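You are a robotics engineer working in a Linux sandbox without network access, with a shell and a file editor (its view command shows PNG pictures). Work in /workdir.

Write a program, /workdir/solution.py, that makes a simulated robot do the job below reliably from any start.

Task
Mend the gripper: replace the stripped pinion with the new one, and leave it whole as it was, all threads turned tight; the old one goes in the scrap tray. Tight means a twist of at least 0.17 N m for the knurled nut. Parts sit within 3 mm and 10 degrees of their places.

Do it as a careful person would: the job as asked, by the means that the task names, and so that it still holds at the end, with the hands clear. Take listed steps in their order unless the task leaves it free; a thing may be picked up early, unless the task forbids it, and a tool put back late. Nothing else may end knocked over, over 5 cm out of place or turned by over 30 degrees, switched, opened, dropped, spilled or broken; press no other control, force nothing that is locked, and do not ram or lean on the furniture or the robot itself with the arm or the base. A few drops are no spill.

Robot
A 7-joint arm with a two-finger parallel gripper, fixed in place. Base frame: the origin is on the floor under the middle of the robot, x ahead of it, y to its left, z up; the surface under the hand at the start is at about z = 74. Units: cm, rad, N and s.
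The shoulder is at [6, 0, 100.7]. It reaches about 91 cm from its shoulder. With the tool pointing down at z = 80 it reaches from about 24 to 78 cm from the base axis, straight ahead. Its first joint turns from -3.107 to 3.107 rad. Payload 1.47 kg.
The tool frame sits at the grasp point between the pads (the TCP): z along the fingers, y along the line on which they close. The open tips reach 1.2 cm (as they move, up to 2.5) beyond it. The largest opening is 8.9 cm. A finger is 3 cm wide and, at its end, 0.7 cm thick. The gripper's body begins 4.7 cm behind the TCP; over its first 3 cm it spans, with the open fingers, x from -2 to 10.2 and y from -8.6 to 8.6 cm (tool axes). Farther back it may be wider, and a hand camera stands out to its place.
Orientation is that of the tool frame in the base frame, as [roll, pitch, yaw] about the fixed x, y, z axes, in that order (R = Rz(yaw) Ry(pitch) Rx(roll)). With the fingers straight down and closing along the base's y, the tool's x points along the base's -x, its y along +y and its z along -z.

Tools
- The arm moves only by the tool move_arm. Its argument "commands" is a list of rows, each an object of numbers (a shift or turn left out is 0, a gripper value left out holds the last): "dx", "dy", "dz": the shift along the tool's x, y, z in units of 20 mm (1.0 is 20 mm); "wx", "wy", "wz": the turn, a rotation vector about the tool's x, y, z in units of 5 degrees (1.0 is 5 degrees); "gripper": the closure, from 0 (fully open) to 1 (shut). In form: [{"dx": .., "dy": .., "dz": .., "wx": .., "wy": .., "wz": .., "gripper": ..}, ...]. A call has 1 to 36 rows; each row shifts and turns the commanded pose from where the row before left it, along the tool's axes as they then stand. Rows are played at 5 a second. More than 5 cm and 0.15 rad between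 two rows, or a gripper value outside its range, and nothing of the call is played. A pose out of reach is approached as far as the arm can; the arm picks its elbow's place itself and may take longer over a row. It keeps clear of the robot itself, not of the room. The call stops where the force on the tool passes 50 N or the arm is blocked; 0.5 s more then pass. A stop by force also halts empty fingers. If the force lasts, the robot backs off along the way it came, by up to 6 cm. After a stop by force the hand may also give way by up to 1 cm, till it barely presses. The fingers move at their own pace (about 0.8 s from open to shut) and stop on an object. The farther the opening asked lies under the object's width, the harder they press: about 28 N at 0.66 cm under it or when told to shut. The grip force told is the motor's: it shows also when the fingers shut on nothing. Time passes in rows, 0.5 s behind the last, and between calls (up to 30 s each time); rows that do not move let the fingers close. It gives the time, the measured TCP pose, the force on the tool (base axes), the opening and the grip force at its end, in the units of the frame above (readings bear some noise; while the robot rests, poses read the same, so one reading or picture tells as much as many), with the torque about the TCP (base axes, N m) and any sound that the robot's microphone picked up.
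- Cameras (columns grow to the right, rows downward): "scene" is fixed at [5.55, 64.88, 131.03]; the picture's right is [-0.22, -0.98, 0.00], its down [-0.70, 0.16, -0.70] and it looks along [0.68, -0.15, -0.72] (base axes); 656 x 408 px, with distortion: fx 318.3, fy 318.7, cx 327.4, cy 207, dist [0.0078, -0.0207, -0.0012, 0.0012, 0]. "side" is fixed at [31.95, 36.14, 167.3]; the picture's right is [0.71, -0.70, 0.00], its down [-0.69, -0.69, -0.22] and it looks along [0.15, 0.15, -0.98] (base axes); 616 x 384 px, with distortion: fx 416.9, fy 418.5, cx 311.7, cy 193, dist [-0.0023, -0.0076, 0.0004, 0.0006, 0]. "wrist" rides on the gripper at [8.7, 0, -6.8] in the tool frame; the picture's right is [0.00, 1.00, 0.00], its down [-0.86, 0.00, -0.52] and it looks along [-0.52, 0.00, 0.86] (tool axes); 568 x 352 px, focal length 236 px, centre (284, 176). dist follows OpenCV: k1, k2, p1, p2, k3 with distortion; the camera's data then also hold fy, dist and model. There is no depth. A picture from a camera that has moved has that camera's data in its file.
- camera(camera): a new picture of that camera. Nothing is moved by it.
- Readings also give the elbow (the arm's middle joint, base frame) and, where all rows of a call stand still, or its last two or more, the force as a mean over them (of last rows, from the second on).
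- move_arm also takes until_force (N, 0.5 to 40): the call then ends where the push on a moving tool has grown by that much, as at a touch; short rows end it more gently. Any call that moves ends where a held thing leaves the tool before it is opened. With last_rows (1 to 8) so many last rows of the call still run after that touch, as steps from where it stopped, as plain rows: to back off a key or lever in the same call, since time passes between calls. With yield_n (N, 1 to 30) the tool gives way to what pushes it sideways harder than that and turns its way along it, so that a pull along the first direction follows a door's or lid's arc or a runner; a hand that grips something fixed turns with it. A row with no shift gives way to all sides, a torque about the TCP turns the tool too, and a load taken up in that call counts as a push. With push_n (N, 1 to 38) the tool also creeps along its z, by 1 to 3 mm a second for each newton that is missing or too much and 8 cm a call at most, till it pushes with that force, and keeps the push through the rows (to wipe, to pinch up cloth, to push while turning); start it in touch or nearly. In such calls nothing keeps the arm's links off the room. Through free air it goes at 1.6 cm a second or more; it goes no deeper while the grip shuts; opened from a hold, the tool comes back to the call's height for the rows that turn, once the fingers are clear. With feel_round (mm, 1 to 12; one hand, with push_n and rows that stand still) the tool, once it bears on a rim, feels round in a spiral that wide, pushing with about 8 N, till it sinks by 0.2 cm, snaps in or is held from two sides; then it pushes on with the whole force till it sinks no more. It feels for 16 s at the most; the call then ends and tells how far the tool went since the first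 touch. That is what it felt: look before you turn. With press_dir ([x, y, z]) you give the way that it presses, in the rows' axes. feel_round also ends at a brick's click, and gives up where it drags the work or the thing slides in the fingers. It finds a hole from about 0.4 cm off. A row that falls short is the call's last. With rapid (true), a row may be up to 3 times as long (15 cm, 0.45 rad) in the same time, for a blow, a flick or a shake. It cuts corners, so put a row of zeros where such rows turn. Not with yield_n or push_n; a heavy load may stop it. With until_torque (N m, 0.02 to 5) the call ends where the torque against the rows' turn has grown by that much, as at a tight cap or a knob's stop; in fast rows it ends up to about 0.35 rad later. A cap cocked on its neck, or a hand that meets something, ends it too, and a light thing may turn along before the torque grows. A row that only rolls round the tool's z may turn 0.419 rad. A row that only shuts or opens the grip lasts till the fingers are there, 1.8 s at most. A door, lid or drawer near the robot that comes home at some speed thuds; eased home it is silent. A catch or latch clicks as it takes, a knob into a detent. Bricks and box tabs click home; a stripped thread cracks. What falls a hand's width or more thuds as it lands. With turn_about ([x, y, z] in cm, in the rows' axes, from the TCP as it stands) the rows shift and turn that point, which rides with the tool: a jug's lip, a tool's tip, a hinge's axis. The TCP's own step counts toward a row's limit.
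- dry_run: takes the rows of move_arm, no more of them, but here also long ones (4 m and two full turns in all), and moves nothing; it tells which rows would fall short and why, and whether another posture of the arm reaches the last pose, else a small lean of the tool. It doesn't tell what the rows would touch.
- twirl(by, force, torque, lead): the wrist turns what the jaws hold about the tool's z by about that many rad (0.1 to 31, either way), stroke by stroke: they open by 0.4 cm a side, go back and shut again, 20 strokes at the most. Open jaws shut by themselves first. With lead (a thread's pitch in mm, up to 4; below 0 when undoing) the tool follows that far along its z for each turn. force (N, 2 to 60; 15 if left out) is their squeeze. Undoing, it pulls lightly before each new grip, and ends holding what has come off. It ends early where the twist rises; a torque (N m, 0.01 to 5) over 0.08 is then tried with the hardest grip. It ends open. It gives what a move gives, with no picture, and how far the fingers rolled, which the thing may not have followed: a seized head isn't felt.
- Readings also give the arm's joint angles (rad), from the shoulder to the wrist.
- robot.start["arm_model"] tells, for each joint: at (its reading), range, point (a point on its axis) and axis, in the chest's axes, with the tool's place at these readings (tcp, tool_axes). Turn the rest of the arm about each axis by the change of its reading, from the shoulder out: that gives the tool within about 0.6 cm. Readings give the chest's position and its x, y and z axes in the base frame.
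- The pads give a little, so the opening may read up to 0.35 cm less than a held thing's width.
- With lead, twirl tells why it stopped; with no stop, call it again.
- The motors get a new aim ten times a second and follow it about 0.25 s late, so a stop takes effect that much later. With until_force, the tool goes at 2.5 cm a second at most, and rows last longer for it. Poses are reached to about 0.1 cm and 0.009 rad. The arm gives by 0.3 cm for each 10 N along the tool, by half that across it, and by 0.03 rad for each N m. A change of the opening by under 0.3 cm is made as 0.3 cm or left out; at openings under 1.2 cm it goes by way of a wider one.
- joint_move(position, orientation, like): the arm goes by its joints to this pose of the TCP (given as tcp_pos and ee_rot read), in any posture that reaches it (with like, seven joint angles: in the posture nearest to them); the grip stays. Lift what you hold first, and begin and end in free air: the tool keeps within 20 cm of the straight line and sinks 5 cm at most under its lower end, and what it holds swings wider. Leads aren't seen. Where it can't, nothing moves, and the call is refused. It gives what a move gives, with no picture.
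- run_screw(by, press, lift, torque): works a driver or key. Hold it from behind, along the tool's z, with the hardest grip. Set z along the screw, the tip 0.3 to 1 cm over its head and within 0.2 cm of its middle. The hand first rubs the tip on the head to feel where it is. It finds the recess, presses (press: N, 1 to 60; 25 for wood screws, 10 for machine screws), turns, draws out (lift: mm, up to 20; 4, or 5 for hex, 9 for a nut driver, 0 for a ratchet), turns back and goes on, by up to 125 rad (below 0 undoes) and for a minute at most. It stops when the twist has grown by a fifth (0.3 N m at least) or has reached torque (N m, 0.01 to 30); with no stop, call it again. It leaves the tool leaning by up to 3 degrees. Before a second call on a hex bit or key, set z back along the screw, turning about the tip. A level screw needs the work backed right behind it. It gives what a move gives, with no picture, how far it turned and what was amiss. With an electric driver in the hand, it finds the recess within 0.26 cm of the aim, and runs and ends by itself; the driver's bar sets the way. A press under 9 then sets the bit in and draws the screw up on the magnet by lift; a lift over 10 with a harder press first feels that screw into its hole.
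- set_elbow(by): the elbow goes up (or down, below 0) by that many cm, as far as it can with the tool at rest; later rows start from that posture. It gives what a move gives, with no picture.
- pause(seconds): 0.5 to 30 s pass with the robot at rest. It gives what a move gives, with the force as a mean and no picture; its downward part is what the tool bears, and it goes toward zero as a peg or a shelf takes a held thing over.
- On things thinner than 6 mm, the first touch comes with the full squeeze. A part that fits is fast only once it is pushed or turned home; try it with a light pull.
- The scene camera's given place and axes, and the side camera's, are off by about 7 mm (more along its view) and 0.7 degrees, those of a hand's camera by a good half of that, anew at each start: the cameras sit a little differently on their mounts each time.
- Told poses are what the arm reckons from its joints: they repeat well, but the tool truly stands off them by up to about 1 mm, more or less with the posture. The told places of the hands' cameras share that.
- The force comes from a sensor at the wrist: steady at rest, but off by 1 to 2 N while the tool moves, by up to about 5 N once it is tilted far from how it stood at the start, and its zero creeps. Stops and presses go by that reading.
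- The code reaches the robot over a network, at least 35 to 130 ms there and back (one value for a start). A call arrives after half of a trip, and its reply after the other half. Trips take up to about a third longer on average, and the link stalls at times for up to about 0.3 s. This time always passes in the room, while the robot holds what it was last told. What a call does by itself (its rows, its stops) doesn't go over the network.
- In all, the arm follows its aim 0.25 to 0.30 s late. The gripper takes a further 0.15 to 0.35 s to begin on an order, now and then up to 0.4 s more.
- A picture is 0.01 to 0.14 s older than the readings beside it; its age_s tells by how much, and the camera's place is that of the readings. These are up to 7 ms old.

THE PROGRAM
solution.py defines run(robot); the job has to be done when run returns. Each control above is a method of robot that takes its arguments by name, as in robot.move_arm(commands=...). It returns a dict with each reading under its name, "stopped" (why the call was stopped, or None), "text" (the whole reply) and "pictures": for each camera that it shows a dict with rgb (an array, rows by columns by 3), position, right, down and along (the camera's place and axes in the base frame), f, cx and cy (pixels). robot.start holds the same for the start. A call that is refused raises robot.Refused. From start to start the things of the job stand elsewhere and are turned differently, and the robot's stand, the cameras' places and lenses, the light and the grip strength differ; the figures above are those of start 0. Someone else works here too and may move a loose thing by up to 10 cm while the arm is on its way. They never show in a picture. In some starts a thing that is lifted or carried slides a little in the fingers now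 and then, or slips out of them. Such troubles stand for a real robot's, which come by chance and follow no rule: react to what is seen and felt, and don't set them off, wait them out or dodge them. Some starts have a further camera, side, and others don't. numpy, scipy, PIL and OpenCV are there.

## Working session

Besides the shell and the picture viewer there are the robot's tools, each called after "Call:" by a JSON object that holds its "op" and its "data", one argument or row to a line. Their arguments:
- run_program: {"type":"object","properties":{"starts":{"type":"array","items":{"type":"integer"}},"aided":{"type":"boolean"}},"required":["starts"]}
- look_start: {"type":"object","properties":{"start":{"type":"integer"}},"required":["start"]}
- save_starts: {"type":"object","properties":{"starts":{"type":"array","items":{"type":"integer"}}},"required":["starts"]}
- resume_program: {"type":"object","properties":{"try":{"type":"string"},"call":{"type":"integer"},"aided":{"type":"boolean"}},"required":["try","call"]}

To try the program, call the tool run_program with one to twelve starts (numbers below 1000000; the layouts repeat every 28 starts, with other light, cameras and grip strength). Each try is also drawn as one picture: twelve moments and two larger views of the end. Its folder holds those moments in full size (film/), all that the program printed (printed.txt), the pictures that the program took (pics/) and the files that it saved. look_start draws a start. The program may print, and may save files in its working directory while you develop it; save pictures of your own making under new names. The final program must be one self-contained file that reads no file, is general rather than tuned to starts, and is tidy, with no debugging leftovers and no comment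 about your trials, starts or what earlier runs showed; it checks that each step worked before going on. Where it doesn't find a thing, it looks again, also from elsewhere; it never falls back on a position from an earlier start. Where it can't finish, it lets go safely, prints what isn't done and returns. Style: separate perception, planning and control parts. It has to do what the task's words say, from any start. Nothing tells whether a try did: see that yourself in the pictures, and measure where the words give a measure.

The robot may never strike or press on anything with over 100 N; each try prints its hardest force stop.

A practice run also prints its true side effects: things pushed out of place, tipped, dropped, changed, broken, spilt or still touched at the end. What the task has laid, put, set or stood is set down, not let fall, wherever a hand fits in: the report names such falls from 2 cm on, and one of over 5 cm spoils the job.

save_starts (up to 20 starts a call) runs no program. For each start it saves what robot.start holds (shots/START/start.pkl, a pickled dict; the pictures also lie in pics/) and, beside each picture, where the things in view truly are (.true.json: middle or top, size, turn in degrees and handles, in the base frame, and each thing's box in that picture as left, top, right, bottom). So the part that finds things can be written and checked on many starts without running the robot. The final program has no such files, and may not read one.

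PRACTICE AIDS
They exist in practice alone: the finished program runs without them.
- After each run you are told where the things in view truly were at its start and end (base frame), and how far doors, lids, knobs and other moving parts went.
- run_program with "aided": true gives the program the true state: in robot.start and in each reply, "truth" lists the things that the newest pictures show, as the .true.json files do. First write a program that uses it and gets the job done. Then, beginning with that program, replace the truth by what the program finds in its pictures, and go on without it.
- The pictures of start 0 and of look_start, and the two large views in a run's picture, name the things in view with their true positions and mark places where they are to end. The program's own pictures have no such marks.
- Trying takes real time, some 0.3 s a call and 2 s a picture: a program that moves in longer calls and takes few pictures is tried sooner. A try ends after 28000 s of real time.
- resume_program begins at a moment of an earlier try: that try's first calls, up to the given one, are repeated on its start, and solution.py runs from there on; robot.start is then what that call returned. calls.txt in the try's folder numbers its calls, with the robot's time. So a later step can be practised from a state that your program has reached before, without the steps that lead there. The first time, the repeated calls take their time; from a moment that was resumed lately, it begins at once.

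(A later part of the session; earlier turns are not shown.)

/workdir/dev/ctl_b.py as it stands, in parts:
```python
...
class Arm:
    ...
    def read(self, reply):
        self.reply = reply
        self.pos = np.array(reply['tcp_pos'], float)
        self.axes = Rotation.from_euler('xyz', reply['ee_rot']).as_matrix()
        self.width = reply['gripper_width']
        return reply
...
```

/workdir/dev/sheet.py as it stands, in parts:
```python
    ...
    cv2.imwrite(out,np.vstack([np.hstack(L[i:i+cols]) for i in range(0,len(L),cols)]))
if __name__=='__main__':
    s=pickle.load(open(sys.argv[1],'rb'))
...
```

```bash
cd /workdir && python3 - <<'E'
import re,numpy as np
for i in [1,3,4,5,6,7,8,9,10,11,12,27]:
    prev=None
    for l in open(f'runs/013_start{i}/printed.txt'):
        m=re.match(r'\s+INHAND (.*?) \[(.*?)\] yaw (\S+) tilt (\S+) w (\S+) .* (\S+)$',l)
        if m:
            tag=m[1]; rel=np.array(m[2].split(),float); yaw=float(m[3]); tilt=float(m[4])
            first=any(tag.endswith(k) for k in ('gripped','nut off','gripped on'))
            if not first and prev is not None and (np.linalg.norm(rel-prev[1])>0.22 or abs(tilt-prev[3])>2 or abs((yaw-prev[2]+180)%360-180)>2.5): print(i,prev[0],'->',tag,prev[1],rel,prev[2],yaw,prev[3],tilt,m[5],m[6])
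            prev=(tag,rel,yaw,tilt)
E
```

```text
3 pinion lifted -> pinion over [0.06 0.05 2.23] [ 0.06 -0.02  2.25] 123.7 127.0 0.0 0.0 1.58 276.5
5 gripper cover aligned -> gripper cover pushed [-0.03  0.04  2.21] [-0.07 -0.01  2.19] -90.0 -90.0 0.0 5.0 2.79 315.8
5 gripper cover pushed -> gripper cover felt [-0.07 -0.01  2.19] [-0.04 -0.03  2.18] -90.0 -90.1 5.0 0.0 2.79 324.2
5 knurled nut lifted -> knurled nut over [-0.01 -0.02  2.02] [-0.06 -0.01  2.05] -95.3 -100.0 1.0 0.0 2.37 463.7
7 cover off -> gripper cover carried [-0.03  0.05  2.24] [-0.05  0.08  2.35] -90.0 -94.0 0.0 0.0 2.82 218.2
7 old off -> stripped pinion carried [-0.01  0.14  2.26] [-0.15 -0.13  2.24] -90.0 -90.4 0.0 0.0 1.6 238.6
7 pinion lifted -> pinion over [ 0.01 -0.11  2.35] [0.01 0.09 3.06] 166.2 165.0 0.0 0.0 1.57 260.8
9 knurled nut pushed -> knurled nut felt [ 0.04 -0.04  1.98] [ 0.06 -0.05  1.94] -97.0 -103.0 1.0 0.0 2.3 515.2
10 nut lifted -> knurled nut carried [-0.05  0.05  1.92] [-0.05  0.02  1.95] -78.8 -75.6 1.0 0.0 2.31 196.2
10 pinion lifted -> pinion over [-0.   -0.03  2.29] [-15.86  15.89   9.55] -116.8 27.0 0.0 0.0 0.0 265.4
10 gripper cover aligned -> gripper cover pushed [-0.02  0.03  2.15] [-0.    0.05  2.15] -90.0 -90.0 0.0 4.0 2.8 322.0
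10 gripper cover pushed -> gripper cover felt [-0.    0.05  2.15] [0.   0.09 2.16] -90.0 -89.6 4.0 0.0 2.8 331.1
11 old off -> stripped pinion carried [-0.06  0.06  2.31] [-0.11 -0.02  2.29] -90.0 -89.6 0.0 5.0 1.58 244.4
27 cover gripped on -> cover off [ 0.04 -0.07  2.2 ] [-0.09 -0.03  5.55] -89.0 -88.9 0.0 0.0 0.0 218.2
27 old gripped -> old off [-0.08  0.01  2.52] [-0.08 -0.01  6.31] -91.0 -92.0 0.0 0.0 2.81 233.0
```

```bash
cd /workdir && grep -n -B8 -A22 "^!!" runs/013_start10/printed.txt | cut -c1-220 | grep -v "chest\|elbow\|joint" ; echo ======; grep -n -B4 -A18 "^!!" runs/013_start27/printed.txt | cut -c1-220 | grep -v "chest\|elbow\|joint"; echo =====; grep INHAND runs/013_start7/printed.txt | cut -c1-140; grep INHAND runs/013_start11/printed.txt | sed -n 12,24p | cut -c1-140
```

```text
129-go [46.4 23.3 85. ] err [ 0.02 -0.02 -0.12] [ 0.002 -0.005 -0.001] tilt 0.00 q3 0.714 q7 -2.161 F [-0.1, 0.3, 0.1] w 3.46 t 254.1  []
130-go [46.4 23.3 81. ] err [ 0.02  0.02 -0.06] [ 0.003 -0.003 -0.001] tilt 0.00 q3 0.665 q7 -2.089 F [0.0, 0.1, 0.2] w 3.46 t 255.3  []
131-go [46.4 23.3 79.8] err [ 0.    0.03 -0.14] [ 0.003 -0.003 -0.001] tilt 0.00 q3 0.644 q7 -2.063 F [-0.1, 0.1, 0.2] w 3.46 t 256.3  []
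132-go [46.4 23.3 77.8] err [-0.02  0.01 -0.07] [ 0.001 -0.002 -0.001] tilt 0.00 q3 0.609 q7 -2.026 F [-0.3, 0.4, 0.4] w 3.46 t 257.9  []
133-grip 0 1.61 28.4 [-0.3, 0.5, 0.5]
134-   INHAND pinion gripped [ 0.   -0.02  2.24] yaw -116.8 tilt 0 w 1.61 [46.4, 23.3, 75.5] 259.3
135-go [46.4 23.3 79.8] err [ 0.    0.02 -0.01] [ 0.003 -0.003 -0.001] tilt 0.00 q3 0.648 q7 -2.065 F [0.1, 0.1, -0.4] w 1.61 t 260.5  []
136-   INHAND pinion lifted [-0.   -0.03  2.29] yaw -116.8 tilt 0 w 1.61 [46.4, 23.3, 77.5] 260.5
137:!! clock: 261.7
138-tcp_pos: [46.39, 23.3, 84.91]
139-ee_rot: [3.138, 0.002, 2.822]
140-contact_force: [-0.2, 0.5, 0.7]
141-torque: [-0.08, -0.03, -0.01]
142-gripper_width: 0.0
143-grasp_force: 22.5
149-stopped in row 3: the held thing left the tool; the commanded pose is now the measured one
150-go [46.4 23.3 85. ] err [-0.01  0.   -0.09] [-0. -0.  0.] tilt 0.00 q3 0.717 q7 -2.162 F [-0.2, 0.5, 0.7] w 0.0 t 261.7 stopped in row 3: the held thing left the tool; the commanded pose is  []
151-go [44.2  41.76 85.  ] err [-0.02 -0.01 -0.02] [-0.003  0.004 -0.002] tilt 0.00 q3 0.41 q7 0.147 F [0.2, 0.1, 0.3] w 0.0 t 265.4  []
152-   INHAND pinion over [-15.86  15.89   9.55] yaw 27.0 tilt 0 w 0.0 [45.3, 19.3, 75.5] 265.4
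153-     clock: 268.0
154-tcp_pos: [44.18, 41.73, 84.98]
155-ee_rot: [-3.141, 0.004, 0.838]
156-contact_force: [0.1, 0.1, 0.3]
157-mean force: [0.2, 0.08, 0.38]
158-torque: [-0.01, 0.02, -0.03]
159-gripper_width: 0.0
======
94-  settle [-0.01 -0.08 -0.  ] [0.006 0.001 0.002] -> [ 0.07  0.04 -6.19] [-0.004  0.003  0.002]
95-go [35.94 58.17 81.4 ] err [-0.03 -0.06 -0.01] [ 0.004 -0.003 -0.002] tilt 0.00 q3 -0.093 q7 0.48 F [0.3, 0.0, 0.0] w 4.45 t 214.5  []
96-grip 0 2.81 28.0 [0.4, 0.2, 0.0]
97-   INHAND cover gripped on [ 0.04 -0.07  2.2 ] yaw -89.0 tilt 0 w 2.81 [35.9, 58.2, 79.2] 216.1
98:!! clock: 218.2
99-tcp_pos: [35.97, 58.1, 84.75]
100-ee_rot: [-3.14, -0.005, 0.574]
101-contact_force: [0.2, 0.2, -0.2]
102-torque: [-0.04, 0.02, -0.01]
103-gripper_width: 0.0
104-grasp_force: 22.0
110-stopped in row 8: the held thing left the tool; the commanded pose is now the measured one
111-go [35.94 58.17 85.  ] err [ 0.03 -0.07 -0.25] [0. 0. 0.] tilt 0.00 q3 -0.093 q7 0.482 F [0.2, 0.2, -0.2] w 0.0 t 218.2 stopped in row 8: the held thing left the tool; the commanded pose is  []
112-   INHAND cover off [-0.09 -0.03  5.55] yaw -88.9 tilt 0 w 0.0 [35.9, 58.1, 79.2] 218.2
113-     clock: 220.9
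114-tcp_pos: [35.98, 58.1, 84.76]
115-ee_rot: [-3.14, -0.005, 0.574]
116-contact_force: [0.2, 0.2, -0.3]
=====
   INHAND nut off [-0.1  0.   2. ] yaw -53.6 tilt 0 w 2.37 [51.0, 30.3, 80.5] 109.7
   INHAND nut lifted [-0.07 -0.04  2.01] yaw -53.6 tilt 0 w 2.37 [50.9, 30.3, 83.0] 111.1
   INHAND knurled nut carried [-0.19 -0.01  2.  ] yaw -54.1 tilt 1 w 2.37 [56.2, 39.3, 82.9] 112.7
   INHAND knurled nut down [-0.19 -0.02  1.96] yaw -54.1 tilt 1 w 2.37 [56.2, 39.3, 74.8] 116.6
   INHAND nut off [-0.1  -0.03  1.86] yaw -67.5 tilt 1 w 2.37 [42.4, 37.5, 80.6] 194.6
   INHAND nut lifted [-0.07 -0.04  1.92] yaw -67.5 tilt 1 w 2.37 [42.4, 37.5, 83.0] 196.0
   INHAND knurled nut carried [-0.12 -0.04  1.96] yaw -67.1 tilt 1 w 2.37 [49.2, 44.8, 83.0] 197.6
   INHAND knurled nut down [-0.14 -0.01  1.89] yaw -67.1 tilt 1 w 2.37 [49.2, 44.9, 74.8] 201.5
   INHAND cover gripped on [-0.    0.13  2.18] yaw -90.0 tilt 0 w 2.82 [46.7, 33.8, 79.2] 213.6
   INHAND cover off [-0.03  0.05  2.24] yaw -90.0 tilt 0 w 2.82 [46.7, 33.9, 82.7] 216.0
   INHAND gripper cover carried [-0.05  0.08  2.35] yaw -94.0 tilt 0 w 2.82 [52.7, 16.3, 82.7] 218.2
   INHAND gripper cover down [-0.02  0.03  2.38] yaw -94.0 tilt 0 w 2.82 [52.7, 16.4, 74.9] 222.1
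   INHAND old gripped [-0.14  0.11  2.27] yaw -90.0 tilt 0 w 1.6 [46.6, 33.8, 78.7] 231.6
   INHAND old off [-0.01  0.14  2.26] yaw -90.0 tilt 0 w 1.6 [46.7, 33.8, 82.7] 234.0
   INHAND stripped pinion carried [-0.15 -0.13  2.24] yaw -90.4 tilt 0 w 1.6 [67.1, 25.3, 82.7] 238.6
   INHAND stripped pinion down [-0.14 -0.14  2.29] yaw -90.4 tilt 0 w 1.6 [67.1, 25.3, 75.9] 242.5
   INHAND pinion gripped [ 0.05 -0.11  2.35] yaw 166.2 tilt 0 w 1.57 [62.8, 16.2, 75.5] 255.0
   INHAND pinion lifted [ 0.01 -0.11  2.35] yaw 166.2 tilt 0 w 1.57 [62.8, 16.2, 77.5] 256.2
   INHAND pinion over [0.01 0.09 3.06] yaw 165.0 tilt 0 w 1.57 [46.7, 33.8, 81.9] 260.8
   INHAND pinion aligned [0.14 0.13 2.97] yaw 165.0 tilt 2 w 1.57 [46.8, 34.0, 80.4] 266.1
   INHAND pinion pushed [0.13 0.12 2.97] yaw 165.0 tilt 2 w 1.57 [46.8, 34.0, 80.4] 267.2
   INHAND pinion felt [0.17 0.07 3.01] yaw 165.2 tilt 1 w 1.57 [46.6, 33.9, 78.7] 273.2
   INHAND pinion twisted [0.13 0.06 2.96] yaw 162.7 tilt 0 w 1.57 [46.6, 33.9, 78.7] 277.9
   INHAND gripper cover down [0.03 0.   2.2 ] yaw -90.0 tilt 0 w 2.81 [26.4, 60.4, 74.9] 226.4
   INHAND old gripped [-0.01  0.01  2.32] yaw -90.0 tilt 0 w 1.58 [44.4, 54.9, 78.7] 236.7
   INHAND old off [-0.06  0.06  2.31] yaw -90.0 tilt 0 w 1.58 [44.4, 54.8, 82.7] 239.2
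   INHAND stripped pinion carried [-0.11 -0.02  2.29] yaw -89.6 tilt 5 w 1.58 [67.4, 39.5, 82.8] 244.4
   INHAND stripped pinion down [-0.12 -0.05  2.34] yaw -89.6 tilt 4 w 1.58 [67.4, 39.5, 76.0] 248.4
   INHAND pinion gripped [-0.05 -0.01  2.26] yaw -164.1 tilt 0 w 1.55 [54.4, 45.7, 75.5] 260.6
   INHAND pinion lifted [-0.08 -0.01  2.23] yaw -164.1 tilt 0 w 1.55 [54.4, 45.7, 77.5] 261.9
   INHAND pinion over [0.02 0.03 2.2 ] yaw -164.0 tilt 0 w 1.55 [44.4, 54.8, 82.7] 267.2
   INHAND pinion aligned [-0.    0.05  2.26] yaw -164.0 tilt 0 w 1.55 [44.4, 54.8, 81.0] 271.3
   INHAND pinion pushed [0.04 0.01 2.24] yaw -164.0 tilt 0 w 1.55 [44.4, 54.9, 78.7] 274.8
   INHAND gripper cover gripped [ 0.   -0.02  2.21] yaw -90.0 tilt 0 w 2.81 [26.4, 60.4, 74.9] 291.0
   INHAND gripper cover lifted [0.06 0.01 2.22] yaw -90.0 tilt 0 w 2.81 [26.4, 60.4, 76.9] 292.3
   INHAND gripper cover over [-0.02  0.03  2.26] yaw -90.0 tilt 0 w 2.81 [44.4, 54.8, 82.7] 295.8
```

```bash
cd /workdir && cat > dev/data.py <<'E'
import pickle, numpy as np, cv2, glob
STARTS=[1,3,4,5,6,7,8,9,10,11,12,27]
def load(i, run='013'): return pickle.load(open(f'/workdir/runs/{run}_start{i}/shots.pkl','rb'))
def truth(s,name): return [t for t in s['truth'] if t['name']==name and 'centre' in t]
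def tile(ims, out='/workdir/v/m.png', cols=4, scale=1.0, labels=None):
    L=[]
    for k,im in enumerate(ims):
        im=np.clip(im,0,255).astype(np.uint8)
        if im.ndim==2: im=np.dstack([im]*3)
        im=cv2.resize(im[:,:,::-1].copy(),None,fx=scale,fy=scale,interpolation=cv2.INTER_CUBIC)
        if L and im.shape!=L[0].shape: im=cv2.resize(im,L[0].shape[1::-1])
        if labels: cv2.putText(im,str(labels[k]),(5,18),0,0.55,(0,255,255),2)
        L.append(im)
    while len(L)%cols: L.append(np.zeros_like(L[0]))
    cv2.imwrite(out,np.vstack([np.hstack(L[i:i+cols]) for i in range(0,len(L),cols)]))
def bytag(tag, crop=None, k=0, starts=STARTS):
    ims=[];lab=[]
    for i in starts:
        L=[s for s in load(i) if s['tag']==tag]
        if len(L)>k:
            im=L[k]['rgb']
            ims.append(im if crop is None else im[crop[1]:crop[3],crop[0]:crop[2]]); lab.append(f'{i} {tag}')
    return ims,lab
E
cd dev && python3 -c "
from data import *
a,b=bytag('old off',(134,70,434,300)); c,d=bytag('pinion over',(134,70,434,300))
tile(a+c,cols=5,scale=1.2,labels=b+d)
a,b=bytag('survey',None,2)
tile(a,'/workdir/v/m1.png',cols=3,scale=1.0,labels=b)
"
```

```text
(no output)
```

View /workdir/v/m.png

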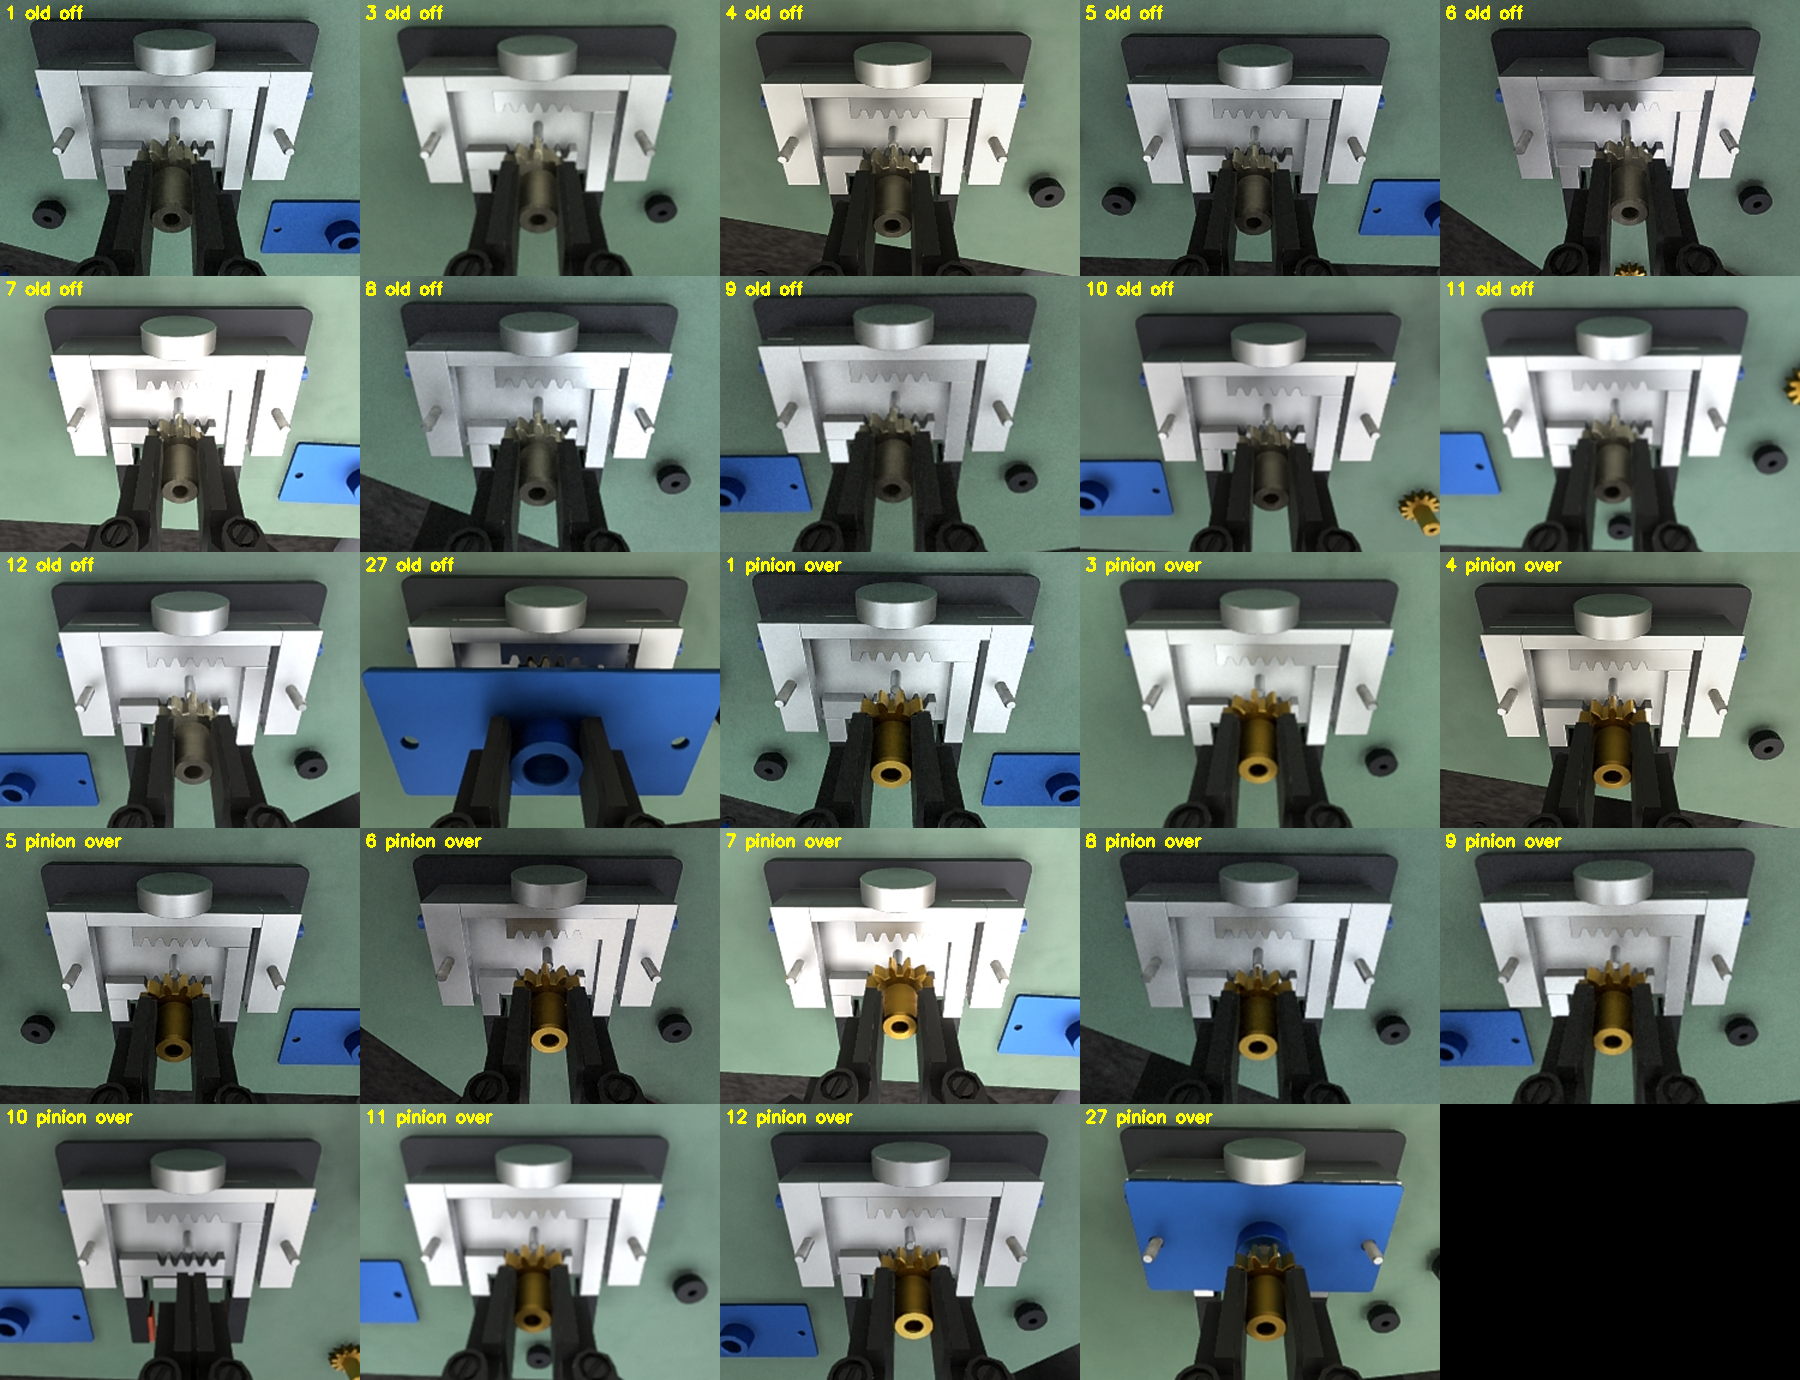

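View /workdir/v/m1.png

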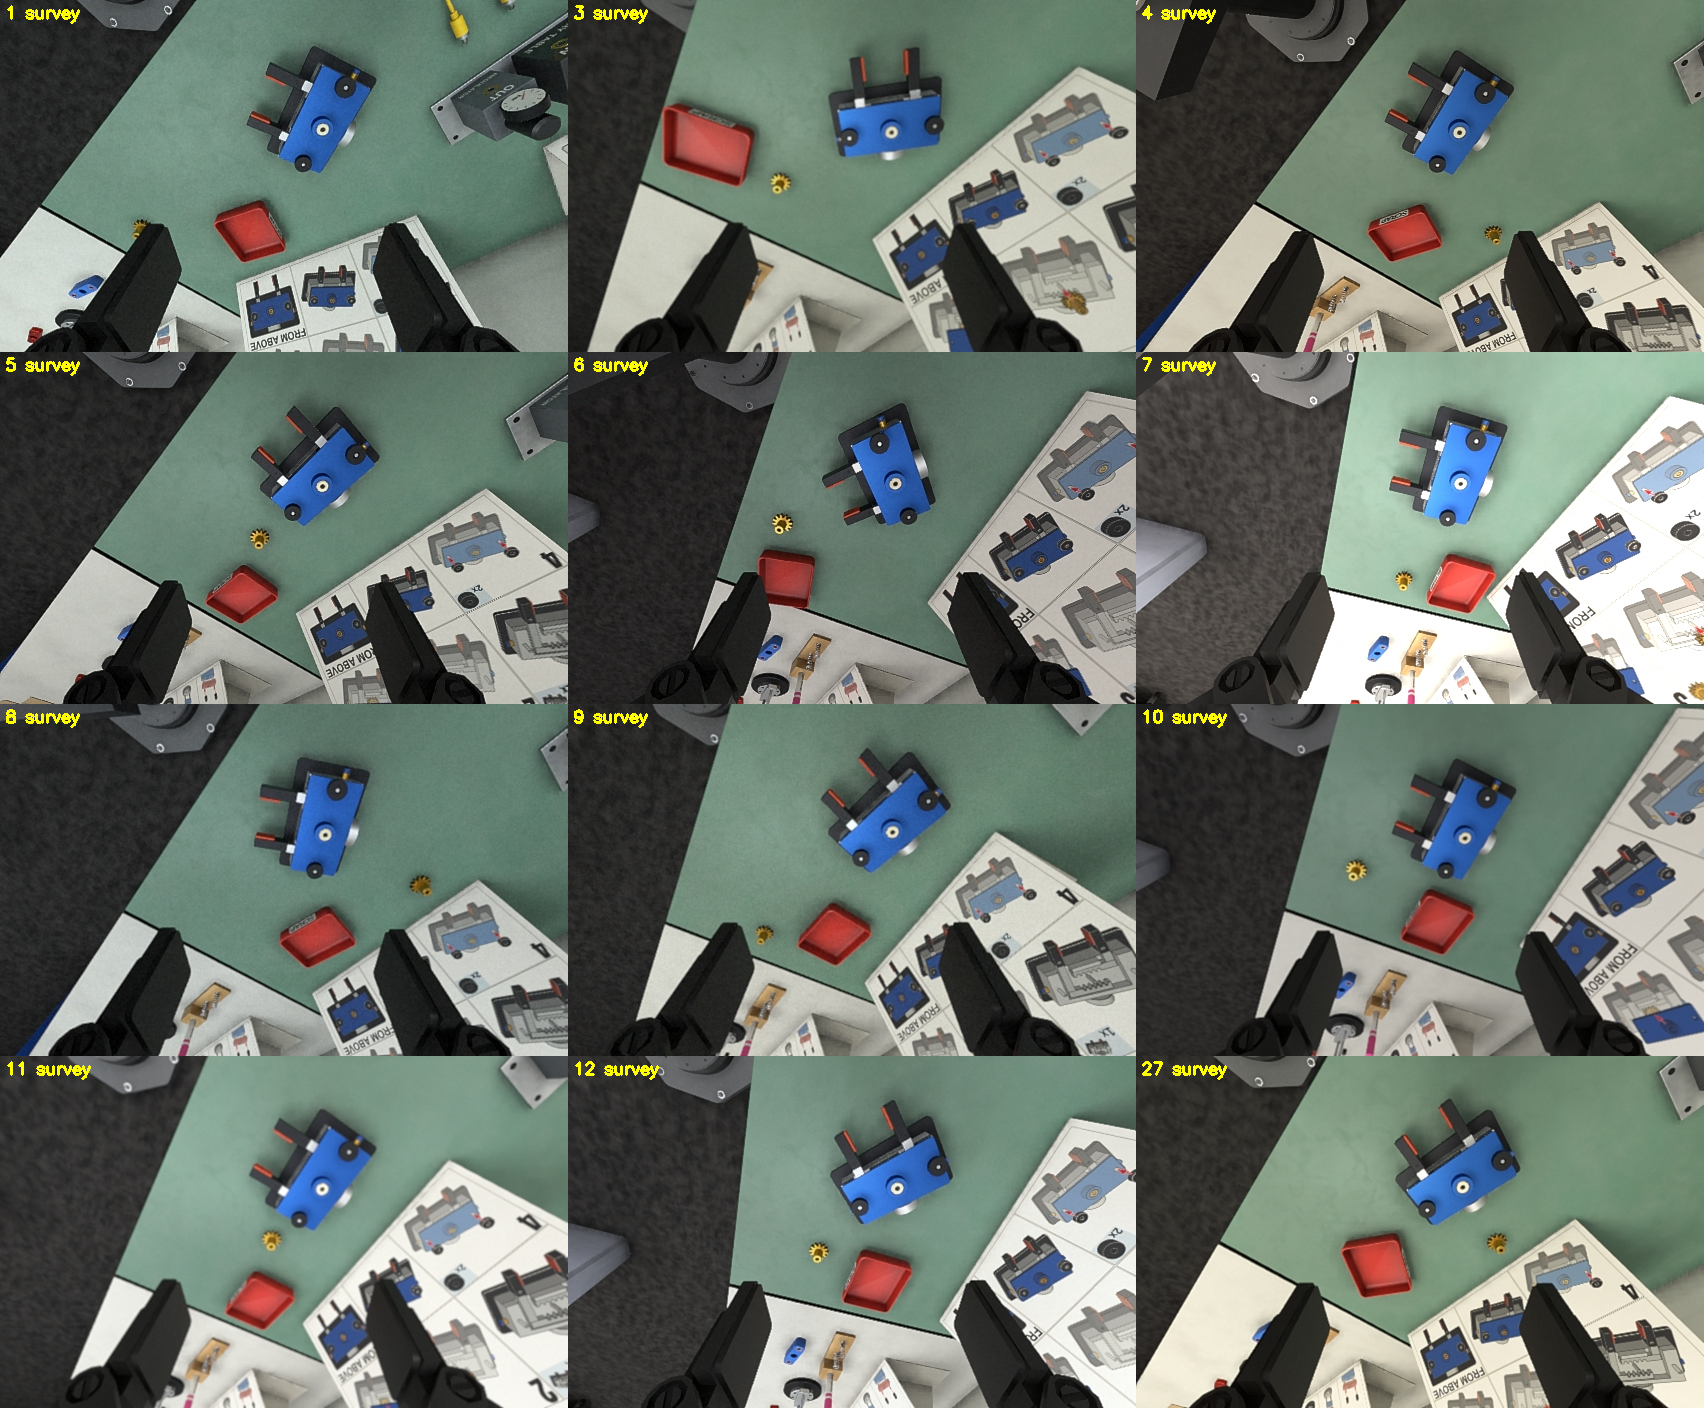

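```bash
cd /workdir/dev && cat > t1.py <<'E'
from data import *
np.set_printoptions(precision=2,suppress=True,linewidth=200)
def proj(s,P):
    d=np.array(P)-s['position']; z=d@s['along']; return s['cx']+s['f']*(d@s['right'])/z, s['cy']+s['f']*(d@s['down'])/z
def col(s,P,r=2):
    u,v=map(int,proj(s,P)); return np.median(s['rgb'][v-r:v+r+1,u-r:u+r+1].reshape(-1,3),0)
for i in STARTS:
    S=load(i); out=[]
    for k in (0,1,2,5,8):
        s=S[k]; im=s['rgb'].astype(float)+2; ch=np.log(im[...,[0,2]]/im[...,1:2]); gr=(ch[...,0]<-.1)&(ch[...,1]<0)&(im[...,1]>50)
        out.append(np.median(im[gr],0).astype(int).tolist())
    s=S[2]; im=cv2.GaussianBlur(s['rgb'].astype(np.float32),(0,0),1)+2; ch=np.log(im[...,[0,2]]/im[...,1:2]); gr=(ch[...,0]<-.1)&(ch[...,1]<0)&(im[...,1]>50)
    m=np.median(ch[gr],0)
    c=truth(s,'gripper cover')[0]; y=np.radians(c['yaw'])
    blue=col(s,np.array(c['centre'])+[3*np.cos(y),3*np.sin(y),-.5]); red=col(s,np.array(truth(s,'scrap tray')[0]['centre'])-[0,0,.5])
    f=lambda c: (np.log((c[[0,2]]+2)/(c[1]+2))-m)
    print(i,out,m,ch[gr].std(0),'blue',blue,f(blue),'red',red,f(red))
E
python3 t1.py
cat > t2.py <<'E'
from data import *
# finger silhouettes by opening: per-pixel max over shots of one start
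out=[];lab=[]
for i in (7,10):
  S=load(i)
  for w in (8.9,4.4,4.0,3.3,2.4,1.6):
    L=[s['rgb'] for s in S if abs(s['width']-w)<0.2]
    m=np.max(L,0); out.append(m[170:]); lab.append(f'{i} {w} n={len(L)}')
tile(out,cols=3,labels=lab,scale=1.1)
E
python3 t2.py
```

```text
1 [[101, 133, 117], [111, 142, 126], [106, 138, 122], [107, 141, 124], [107, 139, 123]] [-0.26 -0.12] [0.03 0.02] blue [ 43.  97. 181.] [-0.53  0.74] red [196.  69.  62.] [1.28 0.02]
3 [[114, 145, 122], [118, 149, 126], [108, 136, 115], [114, 144, 121], [106, 134, 113]] [-0.22 -0.16] [0.03 0.02] blue [ 53. 113. 200.] [-0.52  0.73] red [203.  91.  83.] [1.01 0.07]
4 [[109, 133, 109], [122, 143, 120], [109, 132, 108], [110, 135, 110], [124, 147, 122]] [-0.19 -0.2 ] [0.02 0.02] blue [ 47.  97. 169.] [-0.51  0.74] red [199.  68.  57.] [1.24 0.03]
5 [[91, 115, 101], [100, 126, 111], [100, 127, 111], [100, 127, 111], [104, 132, 116]] [-0.23 -0.13] [0.02 0.02] blue [ 45.  98. 184.] [-0.52  0.75] red [190.  73.  68.] [1.17 0.06]
6 [[93, 116, 102], [92, 112, 99], [95, 117, 103], [91, 113, 100], [88, 108, 96]] [-0.21 -0.12] [0.02 0.01] blue [ 42.  89. 169.] [-0.52  0.75] red [170.  61.  57.] [1.21 0.06]
7 [[139, 170, 146], [152, 182, 158], [165, 199, 173], [134, 164, 141], [143, 171, 148]] [-0.18 -0.14] [0.02 0.01] blue [ 81. 163. 255.] [-0.51  0.58] red [255. 112. 102.] [0.99 0.05]
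8 [[111, 144, 128], [104, 132, 119], [100, 130, 116], [91, 118, 106], [98, 125, 113]] [-0.26 -0.11] [0.02 0.02] blue [ 42.  96. 184.] [-0.55  0.75] red [188.  65.  60.] [1.3  0.03]
9 [[115, 144, 125], [107, 133, 116], [105, 133, 115], [105, 132, 114], [99, 124, 108]] [-0.22 -0.14] [0.03 0.02] blue [ 48. 104. 192.] [-0.53  0.75] red [196.  68.  60.] [1.26 0.02]
10 [[100, 124, 108], [107, 131, 115], [101, 126, 110], [104, 129, 112], [98, 121, 106]] [-0.21 -0.13] [0.02 0.02] blue [ 48. 103. 189.] [-0.53  0.73] red [183.  63.  57.] [1.25 0.04]
11 [[118, 146, 130], [138, 168, 151], [127, 157, 140], [121, 149, 133], [119, 146, 130]] [-0.21 -0.11] [0.02 0.02] blue [ 52. 112. 211.] [-0.54  0.74] red [227.  85.  81.] [1.18 0.07]
12 [[123, 154, 135], [117, 145, 129], [117, 146, 129], [108, 136, 120], [109, 134, 119]] [-0.21 -0.12] [0.02 0.02] blue [ 59. 124. 226.] [-0.51  0.71] red [211.  76.  70.] [1.22 0.04]
27 [[107, 133, 109], [111, 134, 111], [119, 146, 120], [108, 134, 110], [109, 134, 110]] [-0.2  -0.19] [0.03 0.02] blue [ 58. 119. 203.] [-0.5   0.72] red [222.  78.  65.] [1.23 0.01]
```

View /workdir/v/m.png

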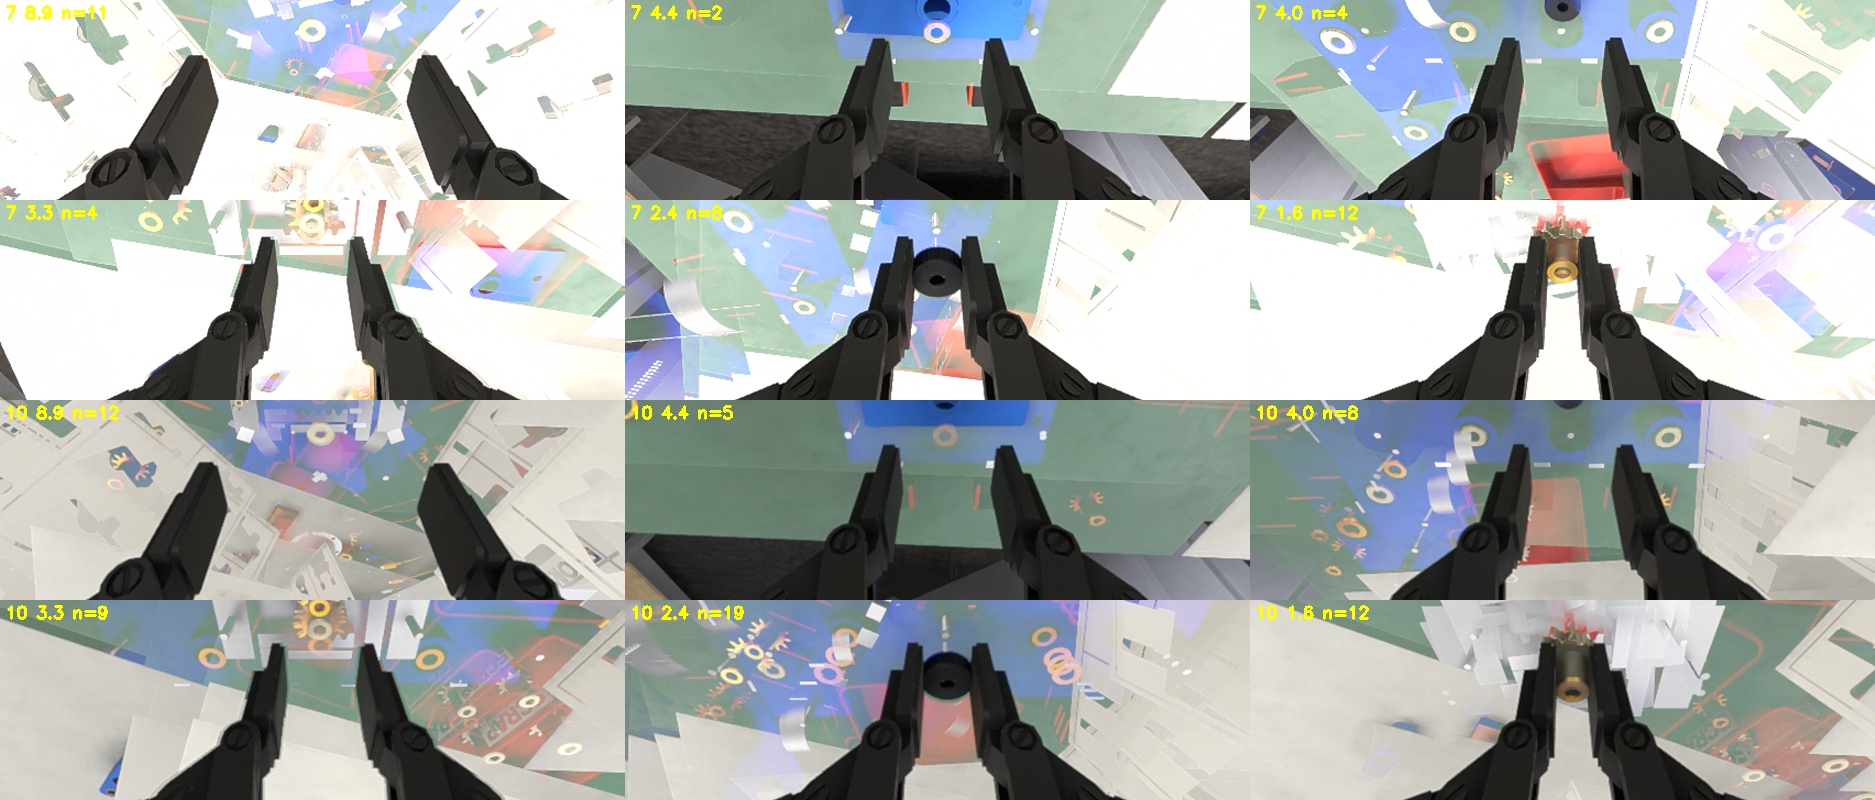

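```bash
cd /workdir/dev && cat > p0_head.py <<'E'
"""Replace the stripped pinion of a rack-and-pinion gripper.

Sections: geometry, perception, planning, control, and the job itself.
Lengths are in cm, angles in rad, forces in N; places are in the base frame.
"""
from dataclasses import dataclass

import cv2
import numpy as np
from scipy.optimize import least_squares
from scipy.spatial.transform import Rotation

# ============================================================== geometry

UP = np.array([0.0, 0.0, 1.0])
FLAT = np.array([1.0, 1.0, 0.0])
ZERO = np.zeros(3)


def wrap(angle, period=2 * np.pi):
    return (angle + period / 2) % period - period / 2


def along(angle):
    return np.array([np.cos(angle), np.sin(angle), 0.0])


def at(point, z):
    return np.array([point[0], point[1], z], float)


def apart(a, b):
    """Horizontal distance."""
    return np.linalg.norm((np.asarray(a) - b)[..., :2], axis=-1)


def spin(vector):
    return Rotation.from_rotvec(vector).as_matrix()


def turn_of(axes):
    return Rotation.from_matrix(axes).as_rotvec()


def tilt_to(direction):
    """The shortest turn that takes the vertical to a direction."""
    axis = np.cross(UP, direction)
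    size = np.linalg.norm(axis)
    return axis / size * np.arctan2(size, direction[2]) if size > 1e-9 else ZERO


@dataclass
class Pose:
    p: np.ndarray
    axes: np.ndarray

    @staticmethod
    def level(p, yaw=0.0):
        return Pose(np.array(p, float), spin(yaw * UP))

    def __call__(self, points):
        return np.asarray(points, float) @ self.axes.T + self.p

    def __matmul__(self, other):
        return Pose(self(other.p), self.axes @ other.axes)

    def inverse(self):
        return Pose(-self.axes.T @ self.p, self.axes.T)

    def nudged(self, change):
        """Shifted by change[:3] and turned about its own origin by change[3:]."""
        return Pose(self.p + change[:3], spin(change[3:]) @ self.axes)

    @property
    def yaw(self):
        x = spin(-tilt_to(self.axes[:, 2])) @ self.axes[:, 0]
        return np.arctan2(x[1], x[0])

    @property
    def lean(self):
        return np.arccos(np.clip(self.axes[2, 2], -1, 1))


def circle(radius, z, count=32):
    return np.array([radius * along(a) + z * UP for a in np.arange(count) * 2 * np.pi / count])


def rectangle(length, width, z):
    return np.array([[x * length / 2, y * width / 2, z] for x, y in ((1, -1), (1, 1), (-1, 1), (-1, -1))])


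def prism(outline, height):
    return np.vstack([outline, outline + height * UP])


def rim(outline, spacing, corner=0.0):
    """Short segments along a closed, anticlockwise outline, leaving out its corners."""
    segments = []
    for a, b in zip(outline, np.roll(outline, -1, 0)):
        length = np.linalg.norm(b - a)
        way = (b - a) / length
        count = max(1, round((length - 2 * corner) / spacing))
        for s in corner + (np.arange(count) + 0.5) * (length - 2 * corner) / count:
            segments.append([a + way * s, a + way * (s + 0.01)])
    return np.array(segments)
E
cat > t3.py <<'E'
exec(open('p0_head.py').read())
from data import *
np.set_printoptions(precision=3,suppress=True,linewidth=200)
class V:
    def __init__(s,shot,told=False):
        s.rgb=cv2.GaussianBlur(shot['rgb'].astype(np.float32),(0,0),0.7); s.f=shot['f']; s.c=np.array([shot['cx'],shot['cy']])
        s.tool=Pose(shot['tcp'],shot['R']); s.told=Pose(shot['position'],Rotation.from_matrix(np.column_stack([shot['right'],shot['down'],shot['along']])).as_matrix())
        s.blue=s.rgb[...,2]-s.rgb[...,0]
    def proj(s,P,cam):
        q=(P-cam.p)@cam.axes; return s.c+s.f*q[...,:2]/q[...,2:]
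def edges(v,ch,seg,cam,reach,sign=1):
    uv=v.proj(seg,cam); t=uv[:,1]-uv[:,0]; t/=np.linalg.norm(t,axis=1,keepdims=True); n=np.c_[-t[:,1],t[:,0]]; uv=uv[:,0]
    st=np.arange(-reach-1.5,reach+1.6,0.5); g=(uv[:,None]+st[None,:,None]*n[:,None]).astype(np.float32)
    pr=cv2.remap(ch,g[...,0],g[...,1],cv2.INTER_LINEAR); fall=sign*(pr[:,:-4]-pr[:,4:]); k=fall[:,1:-1].argmax(1)+1; i=np.arange(len(k))
    a,b,c=fall[i,k-1],fall[i,k],fall[i,k+1]; off=st[2:-2][k]+0.25*(a-c)/np.minimum(a-2*b+c,-1e-6)
    ok=(b>15)&(b>=a)&(b>=c)&(uv[:,1]>5)
    return ok,uv+off[:,None]*n,n
def calib(S,told=False,free=False):
    views=[V(s) for s in S]; t=truth(S[0],'gripper cover')[0]
    cover=Pose.level(at(t['centre'],78.3),np.radians(t['yaw']))
    M=[v.tool.inverse()@v.told for v in views]; m0=Pose(np.mean([m.p for m in M],0),Rotation.from_matrix([m.axes for m in M]).mean().as_matrix())
    x=np.zeros(14)
    def model(x): return rim(rectangle(13.2,6.8,.4),.3,.5)*[1+x[9]/13.2,1+x[10]/6.8,1], rim(circle(.8,1.9,24),1)*[1+x[11],1+x[11],1]+x[12]*UP
    def st(x):
        m=m0.nudged(x[:6]); return [(v.told@m0.inverse() if told else v.tool)@m for v in views], cover.nudged(np.array([x[6],x[7],0,0,0,x[8]]))
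    for reach in (9,4,2,2):
        cams,c=st(x); mod=model(x)
        obs=[(edges(v,v.blue,c(mod[0]),cam,reach),edges(v,v.blue,c(mod[1]),cam,reach,-1)) for v,cam in zip(views,cams)]
        def res(x,split=False):
            cams,c=st(x); mod=model(x); r=[]
            for v,cam,o in zip(views,cams,obs):
                for seg,(ok,q,n) in zip(mod,o): r.append((((v.proj(c(seg[:,0]),cam)-q)*n).sum(1)+x[13])[ok])
            return r if split else np.concatenate(r+[x[9:]*(1 if free else [1e3,1e3,1e3,1e3,1e3])])
        x=least_squares(res,x,loss='cauchy',f_scale=0.3*reach/2).x
    r=res(x,True); cams,c=st(x)
    return x,np.array([1.48*np.median(abs(a)) for a in r]),c,m0.nudged(x[:6]),views,cams,t
if __name__=='__main__':
  for i in STARTS:
    S=load(i)[3:10]
    for told,free in ((False,False),(True,False),(False,True)):
        x,r,c,m,_,_,t=calib(S,told,free)
        print(i,int(told),int(free),x[:3],np.degrees(x[3:6]),x[6:8],round(np.degrees(x[8]),2),x[9:] if free else '','rms',r[::2].mean().round(3),r[1::2].mean().round(3))
E
python3 t3.py
```

```text
1 0 0 [-1.487 -3.775  0.499] [ -0.262  -0.047 -30.105] [0.022 0.023] 29.44  rms 0.231 0.477
1 1 0 [-2.101 -4.768  0.492] [ -0.233  -0.024 -38.365] [-0.062  0.018] 37.7  rms 0.241 0.397
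1 0 1 [-0.623 -1.041  0.587] [-0.318 -0.196 -9.562] [ 0.023 -0.003] 8.89 [-0.092 -0.084  0.05  -0.073  0.337] rms 0.216 0.303
3 0 0 [-0.821  2.76   0.1  ] [-0.248  0.424 18.876] [-0.03  -0.039] -18.94  rms 0.278 0.286
3 1 0 [-0.494  1.636  0.113] [-0.308  0.373 10.95 ] [ 0.022 -0.09 ] -11.02  rms 0.315 0.414
3 0 1 [-0.474  1.832  0.072] [-0.234  0.291 12.116] [-0.02  -0.041] -12.18 [ 0.04   0.035  0.086 -0.049  0.016] rms 0.25 0.164
4 0 0 [-0.068 -2.384  0.182] [ -0.364  -0.333 -17.332] [-0.033  0.079] 17.2  rms 0.236 0.524
4 1 0 [ 0.125 -1.521  0.177] [ -0.429  -0.303 -11.499] [0.058 0.121] 11.34  rms 0.221 0.571
4 0 1 [-0.754 -4.006  0.269] [ -0.416  -0.278 -28.67 ] [-0.051  0.065] 28.54 [-0.115 -0.092  0.042 -0.075  0.315] rms 0.217 0.167
5 0 0 [ 0.184 -2.221 -0.235] [ -0.23   -0.173 -15.688] [-0.001 -0.047] 15.27  rms 0.178 0.392
5 1 0 [ 0.435 -1.168 -0.174] [-0.214 -0.377 -8.903] [-0.08 -0.02] 8.5  rms 0.187 0.166
5 0 1 [ 0.456 -0.495 -0.189] [-0.152 -0.289 -4.803] [-0.01  -0.039] 4.41 [-0.035 -0.039  0.064 -0.067  0.16 ] rms 0.175 0.173
6 0 0 [-0.273  1.695 -0.346] [ 0.039  0.105 13.744] [-0.051 -0.056] -13.73  rms 0.228 0.413
6 1 0 [-1.282 -4.327 -0.34 ] [  0.151   0.075 -28.294] [ 0.074 -0.122] 28.3  rms 0.293 0.435
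6 0 1 [-0.206 -0.833 -0.236] [ 0.093  0.122 -3.362] [-0.029 -0.082] 3.38 [-0.123 -0.068  0.058 -0.076  0.132] rms 0.184 0.158
7 0 0 [ 0.199  0.294 -0.472] [-0.088 -0.047  1.884] [-0.01  0.05] -1.97  rms 0.251 0.354
7 1 0 [-1.153  4.799 -0.408] [-0.004 -0.247 32.515] [0.064 0.008] -32.57  rms 0.199 0.584
7 0 1 [ 0.216 -0.092 -0.46 ] [-0.093 -0.092 -0.608] [-0.011  0.047] 0.52 [-0.054 -0.047  0.054 -0.051  0.332] rms 0.211 0.15
8 0 0 [-0.218  0.923  0.142] [ 0.019 -0.055  5.486] [-0.039  0.028] -5.99  rms 0.247 0.511
8 1 0 [-0.222  0.968  0.142] [ 0.043 -0.035  5.764] [-0.045  0.098] -6.25  rms 0.335 0.493
8 0 1 [-0.19   0.357  0.179] [ 0.006 -0.065  1.671] [-0.041  0.021] -2.17 [-0.049 -0.035  0.068 -0.071  0.158] rms 0.222 0.167
9 0 0 [-0.537  1.489  0.199] [-0.055 -0.531  8.516] [0.088 0.001] -8.48  rms 0.225 0.419
9 1 0 [-0.399  0.914  0.247] [-0.176 -0.784  4.585] [ 0.104 -0.089] -4.58  rms 0.313 0.449
9 0 1 [-0.449  1.291  0.183] [-0.048 -0.633  7.041] [0.089 0.001] -7.01 [ 0.044  0.021  0.085 -0.062 -0.01 ] rms 0.209 0.14
10 0 0 [-0.658 -4.119 -0.434] [  0.357   0.238 -24.553] [-0.07  -0.004] 24.97  rms 0.277 0.406
10 1 0 [ 0.267  1.416 -0.413] [ 0.418  0.18  11.37 ] [0.037 0.071] -10.92  rms 0.267 0.361
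10 0 1 [ 0.025 -2.551 -0.424] [  0.357   0.11  -13.775] [-0.076  0.01 ] 14.22 [ 0.009 -0.027  0.064 -0.056  0.218] rms 0.232 0.232
11 0 0 [-0.513  3.173 -0.452] [-0.194  0.359 19.309] [-0.035 -0.001] -19.04  rms 0.302 0.334
11 1 0 [-0.197 -2.275 -0.435] [ -0.133   0.358 -16.888] [-0.073  0.044] 17.15  rms 0.363 0.326
11 0 1 [-0.022  1.824 -0.484] [-0.094  0.223  9.856] [-0.036 -0.005] -9.58 [ 0.043 -0.003  0.074 -0.05   0.238] rms 0.28 0.19
12 0 0 [-0.217  0.802  0.119] [-0.208  0.316  9.037] [-0.073  0.048] -8.82  rms 0.246 0.467
12 1 0 [-0.941  3.397  0.095] [-0.218  0.451 27.326] [-0.059 -0.001] -27.11  rms 0.309 0.439
12 0 1 [-0.13  -0.116  0.116] [-0.183  0.213  2.783] [-0.078  0.04 ] -2.55 [ 0.023  0.009  0.081 -0.069  0.041] rms 0.224 0.151
27 0 0 [-1.416  3.969  0.522] [-0.252 -0.248 30.418] [ 0.056 -0.065] -31.1  rms 0.237 0.334
27 1 0 [-0.862  2.78   0.518] [-0.146 -0.223 21.043] [ 0.201 -0.049] -21.71  rms 0.285 0.294
27 0 1 [-0.676  2.209  0.565] [-0.252 -0.326 17.18 ] [ 0.076 -0.043] -17.86 [-0.023 -0.01   0.074 -0.056  0.022] rms 0.218 0.141
```

```bash
cd /workdir/dev && python3 -c "
from data import *
def br(im):
    im=cv2.GaussianBlur(im.astype(np.float32),(0,0),0.5); return 255*np.clip(((im[...,0]-im[...,2])/(im[...,0]+im[...,2]+20)-0.02)/0.28,0,1)
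st=[1,4,6,7,11,3]
a,b=bytag('pinion near',(244,140,324,230),starts=st); c,d=bytag('pinion over',(244,185,324,275),starts=st)
e,f=bytag('knurled nut near',(244,140,324,230),starts=st);g,h=bytag('knurled nut over',(244,185,324,275),starts=[1,4,6,8,11,3])
e2,f=bytag('knurled nut near',(244,140,324,230),starts=[1,4,6,8,11,3])
tile(a+[br(x) for x in a]+c+[br(x) for x in c]+[x*1.8 for x in e2+g],cols=6,scale=3.4)
"
```

```text
(no output)
```

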